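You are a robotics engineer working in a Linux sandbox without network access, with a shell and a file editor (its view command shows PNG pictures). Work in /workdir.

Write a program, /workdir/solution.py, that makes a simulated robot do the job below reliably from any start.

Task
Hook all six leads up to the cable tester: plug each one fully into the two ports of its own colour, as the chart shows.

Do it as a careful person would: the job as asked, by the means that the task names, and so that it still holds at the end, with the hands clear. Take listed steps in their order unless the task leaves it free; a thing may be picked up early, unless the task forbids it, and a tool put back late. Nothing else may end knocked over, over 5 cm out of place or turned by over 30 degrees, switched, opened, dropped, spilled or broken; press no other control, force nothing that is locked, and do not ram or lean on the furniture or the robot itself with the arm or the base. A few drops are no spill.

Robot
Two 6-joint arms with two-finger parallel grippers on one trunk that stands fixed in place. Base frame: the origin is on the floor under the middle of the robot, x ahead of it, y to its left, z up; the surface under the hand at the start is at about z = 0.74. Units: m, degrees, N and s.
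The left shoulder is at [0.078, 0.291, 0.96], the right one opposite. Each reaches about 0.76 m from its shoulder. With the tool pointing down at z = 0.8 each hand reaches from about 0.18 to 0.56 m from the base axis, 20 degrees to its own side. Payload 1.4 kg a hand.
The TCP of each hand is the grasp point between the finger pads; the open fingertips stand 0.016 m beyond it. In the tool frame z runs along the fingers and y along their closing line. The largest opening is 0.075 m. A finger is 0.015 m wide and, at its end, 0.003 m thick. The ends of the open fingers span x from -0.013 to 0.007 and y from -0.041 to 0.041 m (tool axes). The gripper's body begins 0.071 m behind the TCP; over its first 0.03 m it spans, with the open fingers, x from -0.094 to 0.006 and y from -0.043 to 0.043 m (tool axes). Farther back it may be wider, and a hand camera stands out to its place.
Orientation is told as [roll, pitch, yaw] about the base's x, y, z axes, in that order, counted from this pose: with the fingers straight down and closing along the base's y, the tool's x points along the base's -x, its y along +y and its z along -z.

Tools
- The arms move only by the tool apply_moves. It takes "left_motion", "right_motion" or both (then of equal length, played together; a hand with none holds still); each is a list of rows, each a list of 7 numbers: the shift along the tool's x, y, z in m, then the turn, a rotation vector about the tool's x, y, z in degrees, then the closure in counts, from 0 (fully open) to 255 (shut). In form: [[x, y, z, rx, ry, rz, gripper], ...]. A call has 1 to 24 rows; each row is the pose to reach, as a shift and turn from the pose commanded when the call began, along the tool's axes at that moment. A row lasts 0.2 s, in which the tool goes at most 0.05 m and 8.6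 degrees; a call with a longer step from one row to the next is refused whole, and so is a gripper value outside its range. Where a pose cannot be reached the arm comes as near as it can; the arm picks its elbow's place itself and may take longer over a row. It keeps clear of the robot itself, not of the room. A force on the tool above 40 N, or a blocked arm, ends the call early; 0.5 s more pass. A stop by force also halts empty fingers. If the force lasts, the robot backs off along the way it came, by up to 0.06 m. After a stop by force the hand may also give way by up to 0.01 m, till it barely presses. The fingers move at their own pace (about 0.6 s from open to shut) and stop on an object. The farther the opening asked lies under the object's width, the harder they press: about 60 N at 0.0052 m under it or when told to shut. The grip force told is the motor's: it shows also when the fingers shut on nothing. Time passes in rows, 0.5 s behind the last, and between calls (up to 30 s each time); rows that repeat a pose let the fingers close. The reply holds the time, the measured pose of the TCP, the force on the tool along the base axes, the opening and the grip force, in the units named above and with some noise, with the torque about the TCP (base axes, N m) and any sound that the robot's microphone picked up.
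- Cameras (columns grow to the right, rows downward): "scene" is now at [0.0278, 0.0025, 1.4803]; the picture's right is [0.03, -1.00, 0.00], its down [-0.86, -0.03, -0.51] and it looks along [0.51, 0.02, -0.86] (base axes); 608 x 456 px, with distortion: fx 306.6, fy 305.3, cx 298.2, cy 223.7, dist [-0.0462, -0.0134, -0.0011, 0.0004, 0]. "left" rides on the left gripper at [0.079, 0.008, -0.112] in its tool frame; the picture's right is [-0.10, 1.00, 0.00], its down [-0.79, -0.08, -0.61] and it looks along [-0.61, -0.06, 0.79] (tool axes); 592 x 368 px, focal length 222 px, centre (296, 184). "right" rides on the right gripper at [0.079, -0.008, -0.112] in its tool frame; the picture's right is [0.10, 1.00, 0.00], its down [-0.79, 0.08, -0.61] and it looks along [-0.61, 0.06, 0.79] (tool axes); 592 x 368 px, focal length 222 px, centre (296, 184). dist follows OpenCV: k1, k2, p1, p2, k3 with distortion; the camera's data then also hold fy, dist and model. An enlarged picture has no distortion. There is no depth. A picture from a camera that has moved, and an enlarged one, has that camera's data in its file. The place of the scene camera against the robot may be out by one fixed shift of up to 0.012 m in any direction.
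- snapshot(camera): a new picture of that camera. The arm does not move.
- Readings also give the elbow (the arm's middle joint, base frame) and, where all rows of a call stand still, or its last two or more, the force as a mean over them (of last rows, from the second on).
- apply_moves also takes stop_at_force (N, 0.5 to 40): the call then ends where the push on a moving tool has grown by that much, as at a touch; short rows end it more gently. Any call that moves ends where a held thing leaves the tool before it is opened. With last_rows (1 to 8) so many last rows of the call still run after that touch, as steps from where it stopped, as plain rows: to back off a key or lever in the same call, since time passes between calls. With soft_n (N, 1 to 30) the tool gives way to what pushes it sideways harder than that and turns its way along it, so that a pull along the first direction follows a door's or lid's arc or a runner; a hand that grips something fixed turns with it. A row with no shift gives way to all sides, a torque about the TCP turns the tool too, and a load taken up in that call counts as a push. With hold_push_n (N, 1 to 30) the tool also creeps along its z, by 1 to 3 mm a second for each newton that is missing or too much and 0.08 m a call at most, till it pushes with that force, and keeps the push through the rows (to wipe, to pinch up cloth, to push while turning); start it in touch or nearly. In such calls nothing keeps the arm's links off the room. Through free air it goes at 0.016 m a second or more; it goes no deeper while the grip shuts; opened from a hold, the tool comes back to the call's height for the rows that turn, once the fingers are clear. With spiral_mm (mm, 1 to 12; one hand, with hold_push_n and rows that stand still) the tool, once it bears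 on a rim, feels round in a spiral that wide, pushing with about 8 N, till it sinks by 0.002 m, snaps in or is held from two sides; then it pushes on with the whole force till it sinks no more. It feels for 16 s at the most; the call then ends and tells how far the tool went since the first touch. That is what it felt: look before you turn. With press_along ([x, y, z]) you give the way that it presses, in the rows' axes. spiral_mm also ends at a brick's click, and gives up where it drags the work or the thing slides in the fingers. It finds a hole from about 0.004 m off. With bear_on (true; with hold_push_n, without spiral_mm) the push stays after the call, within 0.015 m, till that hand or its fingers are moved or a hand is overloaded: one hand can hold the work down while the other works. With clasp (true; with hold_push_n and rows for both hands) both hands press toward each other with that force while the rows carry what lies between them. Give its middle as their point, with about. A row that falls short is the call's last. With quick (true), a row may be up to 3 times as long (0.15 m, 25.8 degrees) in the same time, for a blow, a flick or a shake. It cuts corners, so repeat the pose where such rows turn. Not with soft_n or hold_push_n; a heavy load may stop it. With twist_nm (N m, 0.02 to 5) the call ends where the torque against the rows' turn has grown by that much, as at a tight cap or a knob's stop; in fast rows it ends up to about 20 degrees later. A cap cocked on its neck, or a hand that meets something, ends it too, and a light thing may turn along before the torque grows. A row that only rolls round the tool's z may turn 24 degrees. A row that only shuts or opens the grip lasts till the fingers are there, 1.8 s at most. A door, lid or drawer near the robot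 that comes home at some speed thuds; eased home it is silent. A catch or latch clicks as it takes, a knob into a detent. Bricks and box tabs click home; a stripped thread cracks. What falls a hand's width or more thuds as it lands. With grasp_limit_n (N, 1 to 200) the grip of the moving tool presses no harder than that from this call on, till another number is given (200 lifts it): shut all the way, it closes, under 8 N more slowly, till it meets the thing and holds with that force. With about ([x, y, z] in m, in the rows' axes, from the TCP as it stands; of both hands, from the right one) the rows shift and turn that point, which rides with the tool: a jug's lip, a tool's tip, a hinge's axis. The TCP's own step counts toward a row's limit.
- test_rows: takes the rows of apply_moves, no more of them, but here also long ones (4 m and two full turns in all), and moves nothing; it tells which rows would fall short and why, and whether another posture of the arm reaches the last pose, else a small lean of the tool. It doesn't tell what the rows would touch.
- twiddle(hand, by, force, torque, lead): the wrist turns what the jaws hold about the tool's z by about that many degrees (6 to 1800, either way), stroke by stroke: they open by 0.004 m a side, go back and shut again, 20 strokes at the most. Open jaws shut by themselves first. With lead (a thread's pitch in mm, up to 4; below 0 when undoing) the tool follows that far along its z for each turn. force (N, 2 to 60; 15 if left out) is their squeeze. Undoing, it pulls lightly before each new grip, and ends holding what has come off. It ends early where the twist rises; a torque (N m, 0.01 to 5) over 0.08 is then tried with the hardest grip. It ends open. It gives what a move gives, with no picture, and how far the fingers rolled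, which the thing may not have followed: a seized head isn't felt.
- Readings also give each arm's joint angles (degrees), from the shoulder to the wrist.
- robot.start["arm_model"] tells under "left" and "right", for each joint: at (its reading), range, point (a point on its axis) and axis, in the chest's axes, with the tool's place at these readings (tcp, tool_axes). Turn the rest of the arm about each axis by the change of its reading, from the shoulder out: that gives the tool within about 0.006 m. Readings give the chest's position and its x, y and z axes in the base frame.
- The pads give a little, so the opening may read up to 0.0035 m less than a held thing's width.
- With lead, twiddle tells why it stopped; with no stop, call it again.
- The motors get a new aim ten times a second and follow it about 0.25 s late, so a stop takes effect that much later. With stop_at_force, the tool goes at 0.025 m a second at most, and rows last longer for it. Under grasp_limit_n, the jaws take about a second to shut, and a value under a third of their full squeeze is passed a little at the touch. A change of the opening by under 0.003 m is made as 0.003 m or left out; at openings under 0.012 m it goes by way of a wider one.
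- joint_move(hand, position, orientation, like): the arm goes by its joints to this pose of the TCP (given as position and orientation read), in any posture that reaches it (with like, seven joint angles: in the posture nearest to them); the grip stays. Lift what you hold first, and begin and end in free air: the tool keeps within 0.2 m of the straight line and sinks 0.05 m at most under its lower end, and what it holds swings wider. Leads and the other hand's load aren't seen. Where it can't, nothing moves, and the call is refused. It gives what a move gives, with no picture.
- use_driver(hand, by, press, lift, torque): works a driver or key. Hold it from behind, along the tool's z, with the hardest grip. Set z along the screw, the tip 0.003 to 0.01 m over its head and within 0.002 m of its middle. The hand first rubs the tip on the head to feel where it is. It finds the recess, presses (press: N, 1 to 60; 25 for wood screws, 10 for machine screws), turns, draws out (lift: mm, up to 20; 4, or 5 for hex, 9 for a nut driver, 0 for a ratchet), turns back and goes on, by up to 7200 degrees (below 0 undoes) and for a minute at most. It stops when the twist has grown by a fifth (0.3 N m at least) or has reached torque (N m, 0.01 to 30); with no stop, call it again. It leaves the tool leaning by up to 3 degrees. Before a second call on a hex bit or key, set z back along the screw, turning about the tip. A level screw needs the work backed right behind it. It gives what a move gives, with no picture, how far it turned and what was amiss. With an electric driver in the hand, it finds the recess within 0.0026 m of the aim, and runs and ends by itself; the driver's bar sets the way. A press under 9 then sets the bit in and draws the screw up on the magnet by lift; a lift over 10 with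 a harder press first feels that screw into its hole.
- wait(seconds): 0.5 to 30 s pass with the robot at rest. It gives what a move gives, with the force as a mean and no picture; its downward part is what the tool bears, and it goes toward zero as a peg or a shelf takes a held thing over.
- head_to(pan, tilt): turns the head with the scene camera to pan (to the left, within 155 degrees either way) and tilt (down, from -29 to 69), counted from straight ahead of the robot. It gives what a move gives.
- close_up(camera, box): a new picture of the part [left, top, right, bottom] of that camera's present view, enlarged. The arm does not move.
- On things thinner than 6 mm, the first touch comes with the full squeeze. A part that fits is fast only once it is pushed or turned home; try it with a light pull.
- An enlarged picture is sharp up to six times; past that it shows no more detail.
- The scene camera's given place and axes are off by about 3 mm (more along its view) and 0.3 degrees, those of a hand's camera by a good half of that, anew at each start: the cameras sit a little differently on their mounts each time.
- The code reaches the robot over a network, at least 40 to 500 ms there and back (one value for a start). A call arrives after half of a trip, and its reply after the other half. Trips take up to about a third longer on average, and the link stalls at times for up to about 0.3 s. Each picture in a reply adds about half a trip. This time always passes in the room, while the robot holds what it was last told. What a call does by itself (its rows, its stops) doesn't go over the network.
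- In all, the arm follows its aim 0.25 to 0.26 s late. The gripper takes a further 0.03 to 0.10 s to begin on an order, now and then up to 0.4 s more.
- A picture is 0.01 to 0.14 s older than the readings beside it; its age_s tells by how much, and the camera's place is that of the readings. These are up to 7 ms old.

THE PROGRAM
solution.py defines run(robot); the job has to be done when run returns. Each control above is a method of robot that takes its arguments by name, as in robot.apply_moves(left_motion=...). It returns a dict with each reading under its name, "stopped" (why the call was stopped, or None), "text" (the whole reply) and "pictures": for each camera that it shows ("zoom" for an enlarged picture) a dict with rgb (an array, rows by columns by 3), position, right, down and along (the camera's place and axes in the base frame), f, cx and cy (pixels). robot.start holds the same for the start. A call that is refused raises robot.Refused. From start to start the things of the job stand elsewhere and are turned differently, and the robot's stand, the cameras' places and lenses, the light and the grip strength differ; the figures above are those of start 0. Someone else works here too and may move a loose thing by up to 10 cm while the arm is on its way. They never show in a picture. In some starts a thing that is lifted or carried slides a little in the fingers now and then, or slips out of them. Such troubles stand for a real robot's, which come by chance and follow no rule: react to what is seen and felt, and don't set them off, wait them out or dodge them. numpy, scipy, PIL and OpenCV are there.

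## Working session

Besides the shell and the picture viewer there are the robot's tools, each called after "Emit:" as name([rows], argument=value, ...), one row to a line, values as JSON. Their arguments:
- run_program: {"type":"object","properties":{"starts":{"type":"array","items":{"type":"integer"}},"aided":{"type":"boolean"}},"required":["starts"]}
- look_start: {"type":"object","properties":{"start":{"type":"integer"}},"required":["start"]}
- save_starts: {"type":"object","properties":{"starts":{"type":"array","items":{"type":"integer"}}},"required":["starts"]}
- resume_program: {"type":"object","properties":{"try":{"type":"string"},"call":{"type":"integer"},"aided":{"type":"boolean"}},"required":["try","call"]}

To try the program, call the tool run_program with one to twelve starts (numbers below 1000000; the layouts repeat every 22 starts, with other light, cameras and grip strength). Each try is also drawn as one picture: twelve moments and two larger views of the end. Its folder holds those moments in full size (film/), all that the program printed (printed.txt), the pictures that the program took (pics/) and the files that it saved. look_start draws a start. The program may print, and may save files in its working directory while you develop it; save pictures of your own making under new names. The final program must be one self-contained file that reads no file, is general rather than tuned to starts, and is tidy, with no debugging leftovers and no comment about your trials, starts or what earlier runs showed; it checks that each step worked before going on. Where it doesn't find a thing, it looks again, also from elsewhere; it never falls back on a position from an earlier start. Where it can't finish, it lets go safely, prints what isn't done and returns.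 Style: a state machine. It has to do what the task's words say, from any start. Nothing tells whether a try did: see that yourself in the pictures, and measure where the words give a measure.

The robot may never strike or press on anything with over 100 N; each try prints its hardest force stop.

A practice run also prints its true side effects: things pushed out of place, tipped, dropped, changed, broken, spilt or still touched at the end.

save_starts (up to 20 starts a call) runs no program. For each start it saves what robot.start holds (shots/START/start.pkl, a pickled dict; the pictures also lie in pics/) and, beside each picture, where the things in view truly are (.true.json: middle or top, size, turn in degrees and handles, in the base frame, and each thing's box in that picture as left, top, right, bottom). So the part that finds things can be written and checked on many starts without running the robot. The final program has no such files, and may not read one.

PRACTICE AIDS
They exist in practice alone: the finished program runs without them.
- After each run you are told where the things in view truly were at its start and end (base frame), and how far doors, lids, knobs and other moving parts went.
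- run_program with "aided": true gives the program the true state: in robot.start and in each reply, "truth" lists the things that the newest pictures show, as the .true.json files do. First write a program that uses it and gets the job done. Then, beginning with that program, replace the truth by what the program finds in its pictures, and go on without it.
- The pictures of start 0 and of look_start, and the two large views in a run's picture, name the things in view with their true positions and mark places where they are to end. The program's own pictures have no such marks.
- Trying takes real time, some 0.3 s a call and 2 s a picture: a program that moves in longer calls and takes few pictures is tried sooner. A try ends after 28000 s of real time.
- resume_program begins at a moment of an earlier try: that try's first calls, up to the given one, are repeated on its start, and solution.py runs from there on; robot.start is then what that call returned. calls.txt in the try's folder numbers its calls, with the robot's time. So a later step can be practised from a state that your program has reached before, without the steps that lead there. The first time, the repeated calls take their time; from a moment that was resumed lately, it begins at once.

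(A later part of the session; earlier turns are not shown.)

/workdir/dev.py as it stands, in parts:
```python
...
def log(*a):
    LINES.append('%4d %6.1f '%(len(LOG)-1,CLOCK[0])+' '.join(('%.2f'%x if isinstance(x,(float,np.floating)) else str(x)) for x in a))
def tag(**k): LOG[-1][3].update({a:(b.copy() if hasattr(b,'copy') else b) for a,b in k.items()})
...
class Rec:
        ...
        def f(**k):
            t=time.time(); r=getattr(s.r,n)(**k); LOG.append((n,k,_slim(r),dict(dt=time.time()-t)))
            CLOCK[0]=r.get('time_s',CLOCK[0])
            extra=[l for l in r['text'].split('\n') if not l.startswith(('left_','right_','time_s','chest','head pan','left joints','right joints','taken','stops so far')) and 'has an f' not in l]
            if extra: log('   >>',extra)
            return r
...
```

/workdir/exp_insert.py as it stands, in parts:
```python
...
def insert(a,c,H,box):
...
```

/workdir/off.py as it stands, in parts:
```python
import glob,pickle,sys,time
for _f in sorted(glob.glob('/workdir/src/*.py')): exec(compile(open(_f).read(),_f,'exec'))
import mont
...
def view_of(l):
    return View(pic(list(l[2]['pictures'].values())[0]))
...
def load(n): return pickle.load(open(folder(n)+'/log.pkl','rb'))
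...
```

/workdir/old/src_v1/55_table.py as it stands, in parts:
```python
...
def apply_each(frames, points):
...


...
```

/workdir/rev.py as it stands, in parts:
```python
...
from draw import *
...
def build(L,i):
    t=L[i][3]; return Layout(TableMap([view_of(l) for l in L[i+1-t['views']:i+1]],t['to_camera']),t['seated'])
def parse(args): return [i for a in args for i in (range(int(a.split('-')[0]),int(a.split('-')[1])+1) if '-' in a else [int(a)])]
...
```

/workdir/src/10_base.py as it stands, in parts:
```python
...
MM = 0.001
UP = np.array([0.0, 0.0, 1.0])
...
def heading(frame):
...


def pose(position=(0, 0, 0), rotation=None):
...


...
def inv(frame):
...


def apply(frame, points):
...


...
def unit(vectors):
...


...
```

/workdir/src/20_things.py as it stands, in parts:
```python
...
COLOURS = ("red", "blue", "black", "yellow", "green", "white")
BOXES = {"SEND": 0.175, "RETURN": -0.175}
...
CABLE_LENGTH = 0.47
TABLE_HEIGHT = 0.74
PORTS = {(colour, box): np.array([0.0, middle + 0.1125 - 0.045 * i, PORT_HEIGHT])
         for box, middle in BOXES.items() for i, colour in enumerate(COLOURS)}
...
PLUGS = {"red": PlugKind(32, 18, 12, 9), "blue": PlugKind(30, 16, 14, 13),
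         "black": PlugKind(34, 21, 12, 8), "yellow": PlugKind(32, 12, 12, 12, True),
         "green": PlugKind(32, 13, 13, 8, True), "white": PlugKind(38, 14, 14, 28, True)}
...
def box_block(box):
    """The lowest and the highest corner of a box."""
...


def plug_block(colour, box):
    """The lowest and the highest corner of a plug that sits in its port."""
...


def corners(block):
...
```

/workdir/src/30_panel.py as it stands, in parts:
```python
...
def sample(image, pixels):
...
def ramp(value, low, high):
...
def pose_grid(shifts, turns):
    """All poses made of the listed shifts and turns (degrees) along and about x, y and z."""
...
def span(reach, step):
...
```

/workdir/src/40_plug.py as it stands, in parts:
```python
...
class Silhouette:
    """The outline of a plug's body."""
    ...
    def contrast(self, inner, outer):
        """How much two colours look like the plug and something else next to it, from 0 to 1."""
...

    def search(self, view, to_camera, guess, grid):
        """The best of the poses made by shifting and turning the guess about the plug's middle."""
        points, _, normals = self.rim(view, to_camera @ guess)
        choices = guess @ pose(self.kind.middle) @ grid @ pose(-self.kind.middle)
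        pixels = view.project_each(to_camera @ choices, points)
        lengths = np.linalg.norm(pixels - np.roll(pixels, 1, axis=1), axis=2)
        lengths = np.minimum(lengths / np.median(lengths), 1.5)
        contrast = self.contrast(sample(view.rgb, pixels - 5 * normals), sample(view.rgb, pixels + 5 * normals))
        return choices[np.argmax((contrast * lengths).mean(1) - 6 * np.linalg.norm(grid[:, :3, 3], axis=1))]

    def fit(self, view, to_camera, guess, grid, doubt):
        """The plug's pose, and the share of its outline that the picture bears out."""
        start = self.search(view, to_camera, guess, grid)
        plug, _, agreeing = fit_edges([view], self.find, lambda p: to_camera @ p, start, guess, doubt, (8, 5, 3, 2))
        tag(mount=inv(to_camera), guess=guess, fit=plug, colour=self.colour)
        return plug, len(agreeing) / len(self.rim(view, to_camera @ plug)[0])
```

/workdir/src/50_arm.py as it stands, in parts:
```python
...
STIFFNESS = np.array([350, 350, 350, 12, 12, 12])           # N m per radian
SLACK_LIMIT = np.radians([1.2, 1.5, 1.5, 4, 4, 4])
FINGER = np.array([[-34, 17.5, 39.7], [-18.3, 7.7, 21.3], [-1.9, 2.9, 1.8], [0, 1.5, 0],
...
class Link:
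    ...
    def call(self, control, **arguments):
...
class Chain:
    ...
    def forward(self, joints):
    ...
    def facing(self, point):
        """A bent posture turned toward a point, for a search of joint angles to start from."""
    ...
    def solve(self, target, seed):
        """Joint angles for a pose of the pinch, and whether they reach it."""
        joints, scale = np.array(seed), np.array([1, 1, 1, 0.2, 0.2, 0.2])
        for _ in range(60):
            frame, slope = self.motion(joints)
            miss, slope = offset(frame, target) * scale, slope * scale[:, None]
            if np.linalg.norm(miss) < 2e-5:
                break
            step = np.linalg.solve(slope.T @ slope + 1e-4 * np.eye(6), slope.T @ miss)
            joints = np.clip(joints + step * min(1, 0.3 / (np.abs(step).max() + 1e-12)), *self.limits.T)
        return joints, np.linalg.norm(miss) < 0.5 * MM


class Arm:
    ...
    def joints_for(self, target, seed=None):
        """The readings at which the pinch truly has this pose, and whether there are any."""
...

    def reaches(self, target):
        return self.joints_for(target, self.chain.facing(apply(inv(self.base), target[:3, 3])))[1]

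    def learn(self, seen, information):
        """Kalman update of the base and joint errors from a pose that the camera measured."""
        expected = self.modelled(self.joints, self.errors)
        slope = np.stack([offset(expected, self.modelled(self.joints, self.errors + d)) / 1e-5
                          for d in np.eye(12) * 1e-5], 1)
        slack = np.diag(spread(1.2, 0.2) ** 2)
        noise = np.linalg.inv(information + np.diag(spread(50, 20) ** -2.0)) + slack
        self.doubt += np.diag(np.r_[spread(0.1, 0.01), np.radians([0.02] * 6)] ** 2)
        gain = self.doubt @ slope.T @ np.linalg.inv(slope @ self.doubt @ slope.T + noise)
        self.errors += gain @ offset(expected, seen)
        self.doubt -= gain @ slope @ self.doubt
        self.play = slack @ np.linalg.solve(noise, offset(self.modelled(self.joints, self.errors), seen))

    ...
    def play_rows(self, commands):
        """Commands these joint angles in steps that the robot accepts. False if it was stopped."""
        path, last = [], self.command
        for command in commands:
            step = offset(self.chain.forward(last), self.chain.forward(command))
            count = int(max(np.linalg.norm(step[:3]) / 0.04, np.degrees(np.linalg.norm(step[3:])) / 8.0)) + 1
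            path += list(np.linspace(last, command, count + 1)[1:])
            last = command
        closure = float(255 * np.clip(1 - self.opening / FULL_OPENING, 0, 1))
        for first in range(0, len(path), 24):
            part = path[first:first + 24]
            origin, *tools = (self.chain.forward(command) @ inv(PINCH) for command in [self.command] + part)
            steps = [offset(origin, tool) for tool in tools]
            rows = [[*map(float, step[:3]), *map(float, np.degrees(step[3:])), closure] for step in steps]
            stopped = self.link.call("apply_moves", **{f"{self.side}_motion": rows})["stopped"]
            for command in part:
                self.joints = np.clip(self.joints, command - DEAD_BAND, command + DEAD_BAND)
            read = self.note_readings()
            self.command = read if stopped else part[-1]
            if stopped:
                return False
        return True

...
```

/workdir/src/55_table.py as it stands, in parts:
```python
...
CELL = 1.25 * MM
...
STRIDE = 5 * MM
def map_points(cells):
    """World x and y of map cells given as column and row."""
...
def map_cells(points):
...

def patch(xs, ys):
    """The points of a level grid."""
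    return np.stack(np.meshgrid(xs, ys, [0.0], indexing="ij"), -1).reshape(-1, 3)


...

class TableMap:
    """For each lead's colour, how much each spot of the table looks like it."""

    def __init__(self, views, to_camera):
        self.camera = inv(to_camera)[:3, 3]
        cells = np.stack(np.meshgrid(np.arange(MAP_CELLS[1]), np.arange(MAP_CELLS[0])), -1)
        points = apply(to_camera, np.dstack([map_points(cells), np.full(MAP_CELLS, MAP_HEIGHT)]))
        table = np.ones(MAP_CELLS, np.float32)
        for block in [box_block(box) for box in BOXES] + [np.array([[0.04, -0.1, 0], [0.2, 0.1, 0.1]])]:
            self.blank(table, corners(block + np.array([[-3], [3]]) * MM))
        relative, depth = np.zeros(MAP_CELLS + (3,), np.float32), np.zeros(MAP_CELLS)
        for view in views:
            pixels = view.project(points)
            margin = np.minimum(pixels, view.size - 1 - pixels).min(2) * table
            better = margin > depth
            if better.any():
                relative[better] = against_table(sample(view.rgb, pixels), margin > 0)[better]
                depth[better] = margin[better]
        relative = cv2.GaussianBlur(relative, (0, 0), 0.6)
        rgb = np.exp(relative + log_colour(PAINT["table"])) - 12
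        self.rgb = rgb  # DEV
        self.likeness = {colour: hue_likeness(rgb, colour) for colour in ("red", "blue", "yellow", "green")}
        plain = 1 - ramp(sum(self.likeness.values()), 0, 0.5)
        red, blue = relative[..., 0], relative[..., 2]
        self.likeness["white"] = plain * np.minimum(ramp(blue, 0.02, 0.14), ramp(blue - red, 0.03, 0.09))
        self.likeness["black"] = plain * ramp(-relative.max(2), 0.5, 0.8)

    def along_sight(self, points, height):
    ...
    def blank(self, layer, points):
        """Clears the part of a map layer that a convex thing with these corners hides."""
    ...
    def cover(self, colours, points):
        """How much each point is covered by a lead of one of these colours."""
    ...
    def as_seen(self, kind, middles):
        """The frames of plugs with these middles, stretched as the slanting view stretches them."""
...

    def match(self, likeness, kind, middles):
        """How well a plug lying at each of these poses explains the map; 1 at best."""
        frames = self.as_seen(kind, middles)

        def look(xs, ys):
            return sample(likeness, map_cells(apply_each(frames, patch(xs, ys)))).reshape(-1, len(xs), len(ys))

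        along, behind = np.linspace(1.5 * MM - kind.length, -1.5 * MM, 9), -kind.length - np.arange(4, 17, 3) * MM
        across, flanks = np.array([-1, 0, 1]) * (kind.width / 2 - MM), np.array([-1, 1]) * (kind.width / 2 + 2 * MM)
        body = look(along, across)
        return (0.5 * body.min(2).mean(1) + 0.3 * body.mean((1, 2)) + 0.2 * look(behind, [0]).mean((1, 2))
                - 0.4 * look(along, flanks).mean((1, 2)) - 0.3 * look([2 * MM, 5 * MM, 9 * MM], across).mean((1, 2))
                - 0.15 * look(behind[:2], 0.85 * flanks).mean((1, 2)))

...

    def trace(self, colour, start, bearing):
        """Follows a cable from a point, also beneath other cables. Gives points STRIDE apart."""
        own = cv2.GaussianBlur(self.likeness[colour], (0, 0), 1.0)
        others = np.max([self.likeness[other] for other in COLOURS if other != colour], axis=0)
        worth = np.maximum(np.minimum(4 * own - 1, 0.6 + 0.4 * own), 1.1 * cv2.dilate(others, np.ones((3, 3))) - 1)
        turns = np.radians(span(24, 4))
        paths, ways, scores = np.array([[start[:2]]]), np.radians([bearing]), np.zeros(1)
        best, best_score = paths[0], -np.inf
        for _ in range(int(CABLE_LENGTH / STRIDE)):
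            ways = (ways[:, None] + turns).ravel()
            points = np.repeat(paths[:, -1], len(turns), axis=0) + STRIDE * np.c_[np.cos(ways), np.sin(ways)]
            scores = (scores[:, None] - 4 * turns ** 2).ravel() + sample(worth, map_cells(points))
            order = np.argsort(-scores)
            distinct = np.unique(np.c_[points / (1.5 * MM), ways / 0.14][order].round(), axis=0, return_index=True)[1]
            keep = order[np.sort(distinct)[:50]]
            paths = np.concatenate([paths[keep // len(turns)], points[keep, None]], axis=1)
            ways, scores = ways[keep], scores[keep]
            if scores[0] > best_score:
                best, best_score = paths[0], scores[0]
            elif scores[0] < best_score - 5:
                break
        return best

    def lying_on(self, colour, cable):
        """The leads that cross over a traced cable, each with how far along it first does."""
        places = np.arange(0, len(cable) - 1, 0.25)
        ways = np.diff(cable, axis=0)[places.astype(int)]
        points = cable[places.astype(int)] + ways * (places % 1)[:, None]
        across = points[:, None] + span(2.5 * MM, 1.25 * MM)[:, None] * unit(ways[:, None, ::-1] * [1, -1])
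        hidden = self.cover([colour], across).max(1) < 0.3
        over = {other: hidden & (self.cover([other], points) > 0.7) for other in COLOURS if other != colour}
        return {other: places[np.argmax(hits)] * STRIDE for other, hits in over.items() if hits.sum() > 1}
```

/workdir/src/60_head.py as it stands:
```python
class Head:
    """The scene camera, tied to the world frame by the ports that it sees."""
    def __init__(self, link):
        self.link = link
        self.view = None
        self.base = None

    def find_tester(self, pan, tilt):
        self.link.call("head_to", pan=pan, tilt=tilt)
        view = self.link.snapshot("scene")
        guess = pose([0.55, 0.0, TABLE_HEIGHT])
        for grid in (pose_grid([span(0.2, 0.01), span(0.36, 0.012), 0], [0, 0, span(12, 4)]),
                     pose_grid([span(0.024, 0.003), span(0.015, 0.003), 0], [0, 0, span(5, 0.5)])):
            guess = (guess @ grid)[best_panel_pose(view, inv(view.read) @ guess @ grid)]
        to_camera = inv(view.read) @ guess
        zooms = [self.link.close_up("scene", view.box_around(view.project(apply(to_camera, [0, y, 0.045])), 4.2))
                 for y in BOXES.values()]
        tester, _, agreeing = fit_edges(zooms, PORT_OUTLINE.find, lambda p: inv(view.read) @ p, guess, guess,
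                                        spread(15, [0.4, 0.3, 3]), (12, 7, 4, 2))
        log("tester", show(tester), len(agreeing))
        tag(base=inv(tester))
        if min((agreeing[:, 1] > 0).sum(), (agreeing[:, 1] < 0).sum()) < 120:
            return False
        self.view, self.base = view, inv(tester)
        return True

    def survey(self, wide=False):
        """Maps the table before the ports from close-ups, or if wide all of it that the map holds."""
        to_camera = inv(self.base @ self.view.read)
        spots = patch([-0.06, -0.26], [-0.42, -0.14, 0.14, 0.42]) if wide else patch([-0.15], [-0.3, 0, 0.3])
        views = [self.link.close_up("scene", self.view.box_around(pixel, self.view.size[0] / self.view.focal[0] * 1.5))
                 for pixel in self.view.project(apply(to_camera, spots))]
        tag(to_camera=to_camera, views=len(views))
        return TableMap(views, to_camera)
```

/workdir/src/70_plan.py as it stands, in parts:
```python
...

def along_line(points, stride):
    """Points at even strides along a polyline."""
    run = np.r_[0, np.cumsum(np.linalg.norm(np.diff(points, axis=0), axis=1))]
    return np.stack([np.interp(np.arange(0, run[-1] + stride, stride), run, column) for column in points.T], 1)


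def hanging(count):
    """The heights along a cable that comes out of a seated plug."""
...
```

```bash
cd /workdir && python3 - <<'E'
def sub(path,*pairs):
    s=open(path).read()
    for a,b in zip(pairs[::2],pairs[1::2]):
        assert s.count(a)==1,(path,s.count(a),a)
        s=s.replace(a,b)
    open(path,'w').write(s)
open('ed.py','w').write('''def sub(path,*pairs):
    path='/workdir/src/'+path; s=open(path).read()
    for a,b in zip(pairs[::2],pairs[1::2]):
        if isinstance(a,tuple):
            assert s.count(a[0])==1,(path,s.count(a[0]),a[0])
            i=s.index(a[0]); j=len(s) if a[1] is None else s.index(a[1],i+1); s=s[:i]+b+s[j:]; continue
        assert s.count(a)==1,(path,s.count(a),a)
        s=s.replace(a,b)
    open(path,'w').write(s)
''')
E
python3 - <<'E'
import sys; sys.path.insert(0,'/workdir')
from ed import sub
sub('50_arm.py',
'SLACK_LIMIT =','''LEAST_BEND = np.radians(27)                                 # of the elbow, for work
STAND = np.array([[-0.3, -0.55, 0.0], [0.2, 0.55, 0.865]])  # the robot's own, with a margin
SLACK_LIMIT =''',
('    def reaches(','    def learn('),'''    def reaches(self, target):
        """Whether the hand can work in this pose, with a bent elbow and clear of the robot's stand."""
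        joints, reached = self.joints_for(target, self.chain.facing(apply(inv(self.base), target[:3, 3])))
        pinch = self.chain.forward(joints)
        camera = (pinch @ self.mount)[:3, 3]
        return (reached and joints[2] > LEAST_BEND and pinch[0, 3] > STAND[1, 0] + 0.04
                and not np.all((STAND[0] < camera) & (camera < STAND[1])))

''',
'for _ in range(60):','for _ in range(25):',
'''            stopped = self.link.call("apply_moves", **{f"{self.side}_motion": rows})["stopped"]
''','''            reply = self.link.call("apply_moves", **{f"{self.side}_motion": rows})
            stopped = reply["stopped"] or "out of reach" in reply["text"]
''',
'False if it was stopped.','False if it fell short.')
sub('40_plug.py',
'def search(self, view, to_camera, guess, grid):\n        """The best of the poses made by shifting and turning the guess about the plug\'s middle."""',
'def search(self, view, to_camera, guess, grid):\n        """The best of the poses made by shifting and turning the guess about the plug\'s middle, and its score."""',
'''        contrast = self.contrast(sample(view.rgb, pixels - 5 * normals), sample(view.rgb, pixels + 5 * normals))
        return choices[np.argmax((contrast * lengths).mean(1) - 6 * np.linalg.norm(grid[:, :3, 3], axis=1))]
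''','''        across = normals * 0.9 * MM * view.focal[0] / (to_camera @ guess)[2, 3]
        scores = (self.contrast(sample(view.rgb, pixels - across), sample(view.rgb, pixels + across)) * lengths).mean(1)
        best = np.argmax(scores - 6 * np.linalg.norm(grid[:, :3, 3], axis=1))
        return choices[best], scores[best]
''','start = self.search(view, to_camera, guess, grid)','start, _ = self.search(view, to_camera, guess, grid)')
sub('20_things.py','TABLE_HEIGHT = 0.74','''TABLE_HEIGHT = 0.74
BEHIND_BOXES = np.array([[0.07, -0.32, 0.0], [0.3, 0.32, 0.12]])    # the tester's own case and the chart''')
sub('55_table.py',
'def __init__(self, views, to_camera):','def __init__(self, views, to_camera, base):',
'''        for block in [box_block(box) for box in BOXES] + [np.array([[0.04, -0.1, 0], [0.2, 0.1, 0.1]])]:
            self.blank(table, corners(block + np.array([[-3], [3]]) * MM))
''','''        for block in [box_block(box) for box in BOXES] + [BEHIND_BOXES]:
            self.blank(table, corners(block + np.array([[-3], [3]]) * MM))
        self.blank(table, apply(base, patch(*STAND.T[:2]) + TABLE_HEIGHT * UP))
''',
'''        self.likeness["black"] = plain * ramp(-relative.max(2), 0.5, 0.8)
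''','''        glossy = np.minimum(ramp(-red, 0.2, 0.4), ramp(blue - red, 0.08, 0.15))
        self.likeness["black"] = plain * np.maximum(ramp(-relative.max(2), 0.5, 0.8), without_specks(glossy, 5))
        for likeness in self.likeness.values():
            likeness -= without_specks(likeness, 32)
''',
'''class TableMap:''','''def without_specks(layer, cells):
    """What is left of a layer when all that is narrower than so many cells is taken out."""
    return cv2.morphologyEx(layer, cv2.MORPH_OPEN, np.ones((cells | 1, cells | 1)))


class TableMap:''',
('    def match(','    def trace('),'''    def match(self, likeness, hiding, kind, middles):
        """How well a plug lying at each of these poses explains the map; 1 at best."""
        frames = self.as_seen(kind, middles)

        def look(xs, ys, layer=likeness):
            return sample(layer, map_cells(apply_each(frames, patch(xs, ys)))).reshape(-1, len(xs), len(ys))

        along, behind = np.linspace(1.5 * MM - kind.length, -1.5 * MM, 9), -kind.length - np.arange(4, 17, 3) * MM
        across, flanks = np.array([-1, 0, 1]) * (kind.width / 2 - MM), np.array([-1, 1]) * (kind.width / 2 + 2 * MM)
        body = np.minimum(look(along, across) + 0.6 * look(along, across, hiding), 1)
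        return (0.5 * body.min(2).mean(1) + 0.3 * body.mean((1, 2)) + 0.2 * look(behind, [0]).mean((1, 2))
                - 0.4 * look(along, flanks).mean((1, 2)) - 0.3 * look([2 * MM, 5 * MM, 9 * MM], across).mean((1, 2))
                - 0.15 * look(behind[:2], 0.85 * flanks).mean((1, 2)))

    def hiding(self, colour):
        """Where other leads may hide this one."""
        return np.max([self.likeness[other] for other in COLOURS if other != colour], axis=0)

    def plugs(self, colour, seated_in):
        """The loose plugs of this colour, each as its pose and its cable, the clearest first."""
        kind, likeness, hiding, found = PLUGS[colour], self.likeness[colour].copy(), self.hiding(colour), []
        for box in seated_in:
            self.blank(likeness, corners(plug_block(colour, box)))
        for _ in range(6):
            _, thickest, _, cell = cv2.minMaxLoc(cv2.GaussianBlur(likeness, (0, 0), 5 * MM / CELL))
            if thickest < 0.4:
                break
            middle = pose([*map_points(cell), kind.height / 2])
            for grid in (pose_grid([span(0.015, 0.003), span(0.015, 0.003), 0], [0, 0, span(90, 10)]),
                         pose_grid([span(0.007, 0.001), span(0.002, 0.0005), 0],
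                                   [0, 0, np.r_[span(9, 1.5), 180 + span(9, 1.5)]])):
                scores = self.match(likeness, hiding, kind, middle @ grid)
                middle = middle @ grid[np.argmax(scores)]
            body = patch(span(0.5, 0.1) * kind.length, span(0.4, 0.2) * kind.width)
            if scores.max() > 0.4 and sample(likeness, map_cells(apply(middle, body))).mean() > 0.45:
                plug = middle @ pose(-kind.middle)
                cable = self.trace(colour, apply(plug, kind.tail), heading(plug) + 180)
                found.append((scores.max() + 0.3 * ramp(len(cable) * STRIDE, 0.02, 0.1), plug, cable))
            self.blank(likeness, apply(middle, body * [1.3, 1.8, 1]))
        self.__dict__.setdefault("scores", {})[colour] = sorted((round(float(f[0]), 2) for f in found), reverse=True)  # DEV
        return [entry[1:] for entry in sorted(found, key=lambda entry: -entry[0]) if entry[0] > 0.7]

''',
'''        others = np.max([self.likeness[other] for other in COLOURS if other != colour], axis=0)
        worth = np.maximum(np.minimum(4 * own - 1, 0.6 + 0.4 * own), 1.1 * cv2.dilate(others, np.ones((3, 3))) - 1)
''','''        hiding = cv2.dilate(self.hiding(colour), np.ones((3, 3)))
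        worth = np.maximum(np.minimum(4 * own - 1, 0.6 + 0.4 * own), 1.05 * hiding - 1)
''',
('    def lying_on(',None),'''    def crossings(self, colour, cable, others):
        """The points of a traced cable at which a lead of one of the other colours lies on it."""
        points = along_line(cable, CELL)
        if len(points) < 3 or not others:
            return np.zeros((0, 2))
        normals = unit(np.gradient(points, axis=0)[:, ::-1] * [1, -1])
        hidden = self.cover([colour], points[:, None] + span(2.5 * MM, CELL)[:, None] * normals[:, None]).max(1) < 0.3
        return points[hidden & (self.cover(others, points) > 0.7)]


''',
'''def patch(xs, ys):''','''def along_line(points, stride):
    """Points at even strides along a polyline."""
    run = np.r_[0, np.cumsum(np.linalg.norm(np.diff(points, axis=0), axis=1))]
    return np.stack([np.interp(np.arange(0, run[-1] + stride, stride), run, column) for column in points.T], 1)


def patch(xs, ys):''')
sub('60_head.py','return TableMap(views, to_camera)','''return TableMap(views, to_camera, self.base)

    def plug_gaps(self):
        """For each port with a plug in it, how far the plug stands off, by the newest look at the tester."""
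        to_camera, gaps = inv(self.base @ self.view.read), {}
        for (colour, box), port in PORTS.items():
            grid = pose_grid([np.arange(-PLUGS[colour].pin, 3 * MM, 0.5 * MM), span(MM, 0.5 * MM), 0], [0, 0, span(3, 1.5)])
            plug, score = Silhouette(colour).search(self.fronts[box], to_camera, pose(port), grid)
            log("   gap", colour, box, -plug[0, 3] / MM, score)
            if score > 0.3:
                gaps[colour, box] = -plug[0, 3]
        return gaps''',
'self.view, self.base = view, inv(tester)','self.view, self.fronts, self.base = view, dict(zip(BOXES, zooms)), inv(tester)',
'''        self.view = None
        self.base = None
''','''        self.view = self.fronts = self.base = None
''','tag(to_camera=to_camera, views=len(views))','tag(to_camera=to_camera, views=len(views), base=self.base)')
E
sed -i "s/t\['to_camera'\]),t\['seated'\])/t['to_camera'],t.get('base',L[6][3].get('base'))),t['seated'])/" rev.py
cat > t15.py <<'E'
from rev import *
for s in (0,1,2,3):
    L=load(f'13_{s}'); h=Head(None); h.view=view_of(L[-3]); h.fronts=dict(zip(BOXES,map(view_of,L[-2:]))); h.base=L[-1][3]['base']
    import off; o=[]; off.log=lambda *a:o.append('%s%s %.1f/%.2f'%(a[1][:3],a[2][0],a[3],a[4])); h.plug_gaps(); print(*o)
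    print(np.abs(h.view.read-h.fronts['SEND'].read).max())
E
python3 t15.py
```

```text
redS 0.0/0.84 bluS -0.0/0.82 blaS 1.5/0.26 yelS -0.5/0.83 greS -1.0/0.86 whiS -0.5/0.91 redR 0.5/0.87 bluR 0.0/0.88 blaR -0.5/0.75 yelR -0.5/0.83 greR -1.0/0.86 whiR 0.0/0.82
0.0
redS -0.0/0.85 bluS -0.5/0.83 blaS -0.5/0.82 yelS -0.5/0.85 greS -1.0/0.87 whiS -0.5/0.87 redR -0.0/0.89 bluR -0.5/0.87 blaR 1.0/0.22 yelR -0.5/0.87 greR -1.0/0.84 whiR -0.5/0.82
0.0
redS -0.0/0.87 bluS 0.0/0.89 blaS -0.5/0.84 yelS -1.0/0.85 greS -1.0/0.87 whiS -0.0/0.95 redR 0.0/0.82 bluR -0.0/0.84 blaR -0.5/0.87 yelR -1.0/0.84 greR -1.0/0.83 whiR -0.0/0.60
0.0
redS 0.0/0.03 bluS 1.0/0.83 blaS 1.0/0.78 yelS -1.0/0.82 greS -1.0/0.85 whiS -1.0/0.92 redR 0.5/0.87 bluR 0.0/0.87 blaR 1.0/0.73 yelR 12.0/0.14 greR -1.0/0.83 whiR -1.0/0.89
0.0
```

```bash
cd /workdir && wc -l src/*.py && cat mk.sh dev.py ed.py sm.sh && cat src/10_base.py src/20_things.py
```

```text
   95 src/10_base.py
   64 src/20_things.py
  192 src/30_panel.py
   72 src/40_plug.py
  280 src/50_arm.py
  178 src/55_table.py
   47 src/60_head.py
  243 src/70_plan.py
  314 src/80_job.py
 1485 total
#!/bin/bash
cd /workdir
cat src/*.py "$@" dev.py > solution.py
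python3 -m py_compile solution.py
import pickle, time, traceback, zlib
np.set_printoptions(precision=2, suppress=True, linewidth=220)
LOG=[]; LINES=[]; CLOCK=[0.0]
def log(*a):
    LINES.append('%4d %6.1f '%(len(LOG)-1,CLOCK[0])+' '.join(('%.2f'%x if isinstance(x,(float,np.floating)) else str(x)) for x in a))
def tag(**k): LOG[-1][3].update({a:(b.copy() if hasattr(b,'copy') else b) for a,b in k.items()})
def _slim(r):
    r=dict(r); r['pictures']={c:dict(p,rgb=cv2.imencode('.jpg',np.ascontiguousarray(p['rgb'][:,:,::-1]),[cv2.IMWRITE_JPEG_QUALITY,97,cv2.IMWRITE_JPEG_SAMPLING_FACTOR,cv2.IMWRITE_JPEG_SAMPLING_FACTOR_444])[1]) for c,p in r.get('pictures',{}).items()}
    return r
class Rec:
    def __init__(s,robot): s.r=robot; s.start=robot.start; s.Refused=robot.Refused; LOG.append(('start',{},_slim(robot.start),{}))
    def __getattr__(s,n):
        if n.startswith('__'): raise AttributeError(n)
        def f(**k):
            t=time.time(); r=getattr(s.r,n)(**k); LOG.append((n,k,_slim(r),dict(dt=time.time()-t)))
            CLOCK[0]=r.get('time_s',CLOCK[0])
            extra=[l for l in r['text'].split('\n') if not l.startswith(('left_','right_','time_s','chest','head pan','left joints','right joints','taken','stops so far')) and 'has an f' not in l]
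            if extra: log('   >>',extra)
            return r
        return f
_main=globals().get('experiment') or run
def run(robot):
    t=time.time(); c=time.process_time()
    try: _main(Rec(robot))
    except Exception: log(traceback.format_exc()); print(traceback.format_exc())
    pickle.dump(LOG,open('log.pkl','wb')); open('log.txt','w').write('\n'.join(LINES)+'\n'); print('real %.0f cpu %.0f'%(time.time()-t,time.process_time()-c))
def show(d):
    if d.shape==(4,4): return np.r_[d[:3,3]/MM,angles(d)].round(1)
    return np.r_[d[:3]/MM,np.degrees(d[3:])].round(1)
def sub(path,*pairs):
    path='/workdir/src/'+path; s=open(path).read()
    for a,b in zip(pairs[::2],pairs[1::2]):
        if isinstance(a,tuple):
            assert s.count(a[0])==1,(path,s.count(a[0]),a[0])
            i=s.index(a[0]); j=len(s) if a[1] is None else s.index(a[1],i+1); s=s[:i]+b+s[j:]; continue
        assert s.count(a)==1,(path,s.count(a),a)
        s=s.replace(a,b)
    open(path,'w').write(s)
#!/bin/bash
# one line per move
for d in "$@"; do echo "## $d"; python3 - $d <<'P'
import sys,re
out=[]
for l in open(sys.argv[1]+'/log.txt'):
    b=re.sub(r'\s+',' ',l[11:]).strip()
    if b.startswith('====='):
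        w=b.split(); out.append('\n%s@%s %s-%s %s %s'%(w[1],l[:4].strip(),w[2],w[3][0],w[4][0],w[5]))
    elif b.startswith('FAILED'): out.append(' F:'+b[10:])
    elif b.startswith(('WITHDRAW','LOOK AGAIN','GIVE UP','FINISHED','SLACK','put back','NOTE')): out.append(' '+b[:60 if b.startswith('NOTE') else 8])
    elif b.startswith('>>'): out.append(' '+' '.join(re.findall(r"heard: ([^']*)",b))+(' BLOCK' if 'blocked' in b else ' STOP' if 'stopped' in b else ''))
    elif 'Error' in l or 'Refused' in l: out.append(' '+l.strip())
s=''.join(out); s=re.sub(r'\n(\d+)@\d+ (\w\w\w)\w*-(\w) \w PLUG +snap( BLOCK)?(?=\n)',r' |\2\3',s)
print(s)
P
done
import cv2
import numpy as np
from scipy.spatial.transform import Rotation

MM = 0.001
UP = np.array([0.0, 0.0, 1.0])


# --------------------------------------------------------------------------
# Poses (4 x 4 matrices)
# --------------------------------------------------------------------------

def rot(vector):
    """Rotation matrix of a rotation vector in radians."""
    return cv2.Rodrigues(np.asarray(vector, float))[0]


def rotvec(matrix):
    return Rotation.from_matrix(matrix[:3, :3]).as_rotvec()


def euler(roll=0.0, pitch=0.0, yaw=0.0):
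    return Rotation.from_euler("xyz", [roll, pitch, yaw], degrees=True).as_matrix()


def angles(matrix):
    """Roll, pitch and yaw in degrees."""
    m = matrix
    return np.degrees([np.arctan2(m[2, 1], m[2, 2]), -np.arcsin(np.clip(m[2, 0], -1, 1)),
                       np.arctan2(m[1, 0], m[0, 0])])


def heading(frame):
    return float(np.degrees(np.arctan2(frame[1, 0], frame[0, 0])))


def pose(position=(0, 0, 0), rotation=None):
    out = np.eye(4)
    out[:3, 3] = position
    if rotation is not None:
        out[:3, :3] = rotation
    return out


def level(place, height, yaw):
    """The level pose with this heading at a height over a place."""
    return pose([place[0], place[1], height], euler(yaw=yaw))


def at_height(frame, height):
    return shifted(frame, [0, 0, height - frame[2, 3]])


def inv(frame):
    return pose(-frame[:3, :3].T @ frame[:3, 3], frame[:3, :3].T)


def apply(frame, points):
    return np.asarray(points, float) @ frame[:3, :3].T + frame[:3, 3]


def apply_each(frames, points):
    return points @ frames[:, :3, :3].transpose(0, 2, 1) + frames[:, None, :3, 3]


def shifted(frame, shift):
    """The pose moved along the outer frame's axes."""
    return pose(shift) @ frame


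def nudged(frame, delta):
    """The pose shifted and turned along its own axes."""
    return frame @ pose(delta[:3], rot(delta[3:]))


def offset(frame, other):
    """The nudge that takes one pose to the other."""
    between = inv(frame) @ other
    return np.r_[between[:3, 3], rotvec(between)]


def spread(mm, degrees):
    """Six standard deviations of a pose, in metres and radians."""
    return np.r_[np.broadcast_to(mm, 3) * MM, np.radians(np.broadcast_to(degrees, 3))]


def unit(vectors):
    vectors = np.asarray(vectors, float)
    return vectors / (np.linalg.norm(vectors, axis=-1, keepdims=True) + 1e-12)


def wrap(degrees):
    return (degrees + 180.0) % 360.0 - 180.0


# --------------------------------------------------------------------------
# The things of the job. The world frame is the tester's: its origin lies on
# the table, midway along the front of the two boxes; x goes into the ports.
# --------------------------------------------------------------------------

COLOURS = ("red", "blue", "black", "yellow", "green", "white")
BOXES = {"SEND": 0.175, "RETURN": -0.175}
BOX_WIDTH, BOX_HEIGHT, BOX_DEPTH = 0.286, 0.088, 0.1
PORT_HEIGHT = 0.042
CABLE_LENGTH = 0.47
TABLE_HEIGHT = 0.74
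BEHIND_BOXES = np.array([[0.07, -0.32, 0.0], [0.3, 0.32, 0.12]])    # the tester's own case and the chart
PORTS = {(colour, box): np.array([0.0, middle + 0.1125 - 0.045 * i, PORT_HEIGHT])
         for box, middle in BOXES.items() for i, colour in enumerate(COLOURS)}
PAINT = {"red": (150, 42, 38), "blue": (42, 70, 130), "black": (42, 40, 40),
         "yellow": (160, 130, 35), "green": (42, 115, 60), "white": (165, 160, 158),
         "grey": (108, 108, 113), "plate": (138, 138, 143),
         "table": (135, 123, 105), "finger": (50, 48, 48)}


class PlugKind:
    """A plug's shape. Its frame sits at the body's front, x along the pin."""

    def __init__(self, length, width, height, pin, is_round=False):
        self.length, self.width, self.height, self.pin = np.array([length, width, height, pin]) * MM
        self.is_round = is_round
        bevel = (0.8 if is_round else 1.5) * MM
        turn = np.linspace(0, 2 * np.pi, 32, endpoint=False) + np.pi / 32
        ring = np.c_[0 * turn, np.cos(turn), np.sin(turn)]
        core = (ring if is_round else np.sign(ring)) * (np.array([0, self.width, self.height]) / 2 - bevel)
        self.body = np.vstack([core + bevel * np.cos(a) * ring + [x + side * bevel * np.sin(a), 0, 0]
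                               for x, side in ((-bevel, 1), (bevel - self.length, -1))
                               for a in np.radians([0, 25, 55, 90])])
        self.sleeve = np.vstack([ring * 3.9 * MM - [self.length, 0, 0],
                                 ring * 3.0 * MM - [self.length + 10 * MM, 0, 0]])
        self.middle = np.array([-self.length / 2, 0, 0])
        self.tail = np.array([-self.length - 10 * MM, 0, 0])


PLUGS = {"red": PlugKind(32, 18, 12, 9), "blue": PlugKind(30, 16, 14, 13),
         "black": PlugKind(34, 21, 12, 8), "yellow": PlugKind(32, 12, 12, 12, True),
         "green": PlugKind(32, 13, 13, 8, True), "white": PlugKind(38, 14, 14, 28, True)}


def other_box(box):
    return next(name for name in BOXES if name != box)


def box_block(box):
    """The lowest and the highest corner of a box."""
    return np.array([[0, BOXES[box] - BOX_WIDTH / 2, 0], [BOX_DEPTH, BOXES[box] + BOX_WIDTH / 2, BOX_HEIGHT]])


def plug_block(colour, box):
    """The lowest and the highest corner of a plug that sits in its port."""
    kind = PLUGS[colour]
    half = np.array([0, kind.width, kind.height]) / 2
    return PORTS[colour, box] + np.array([kind.tail - half, half])


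def corners(block):
    return np.stack(np.meshgrid(*block.T), -1).reshape(-1, 3)
```

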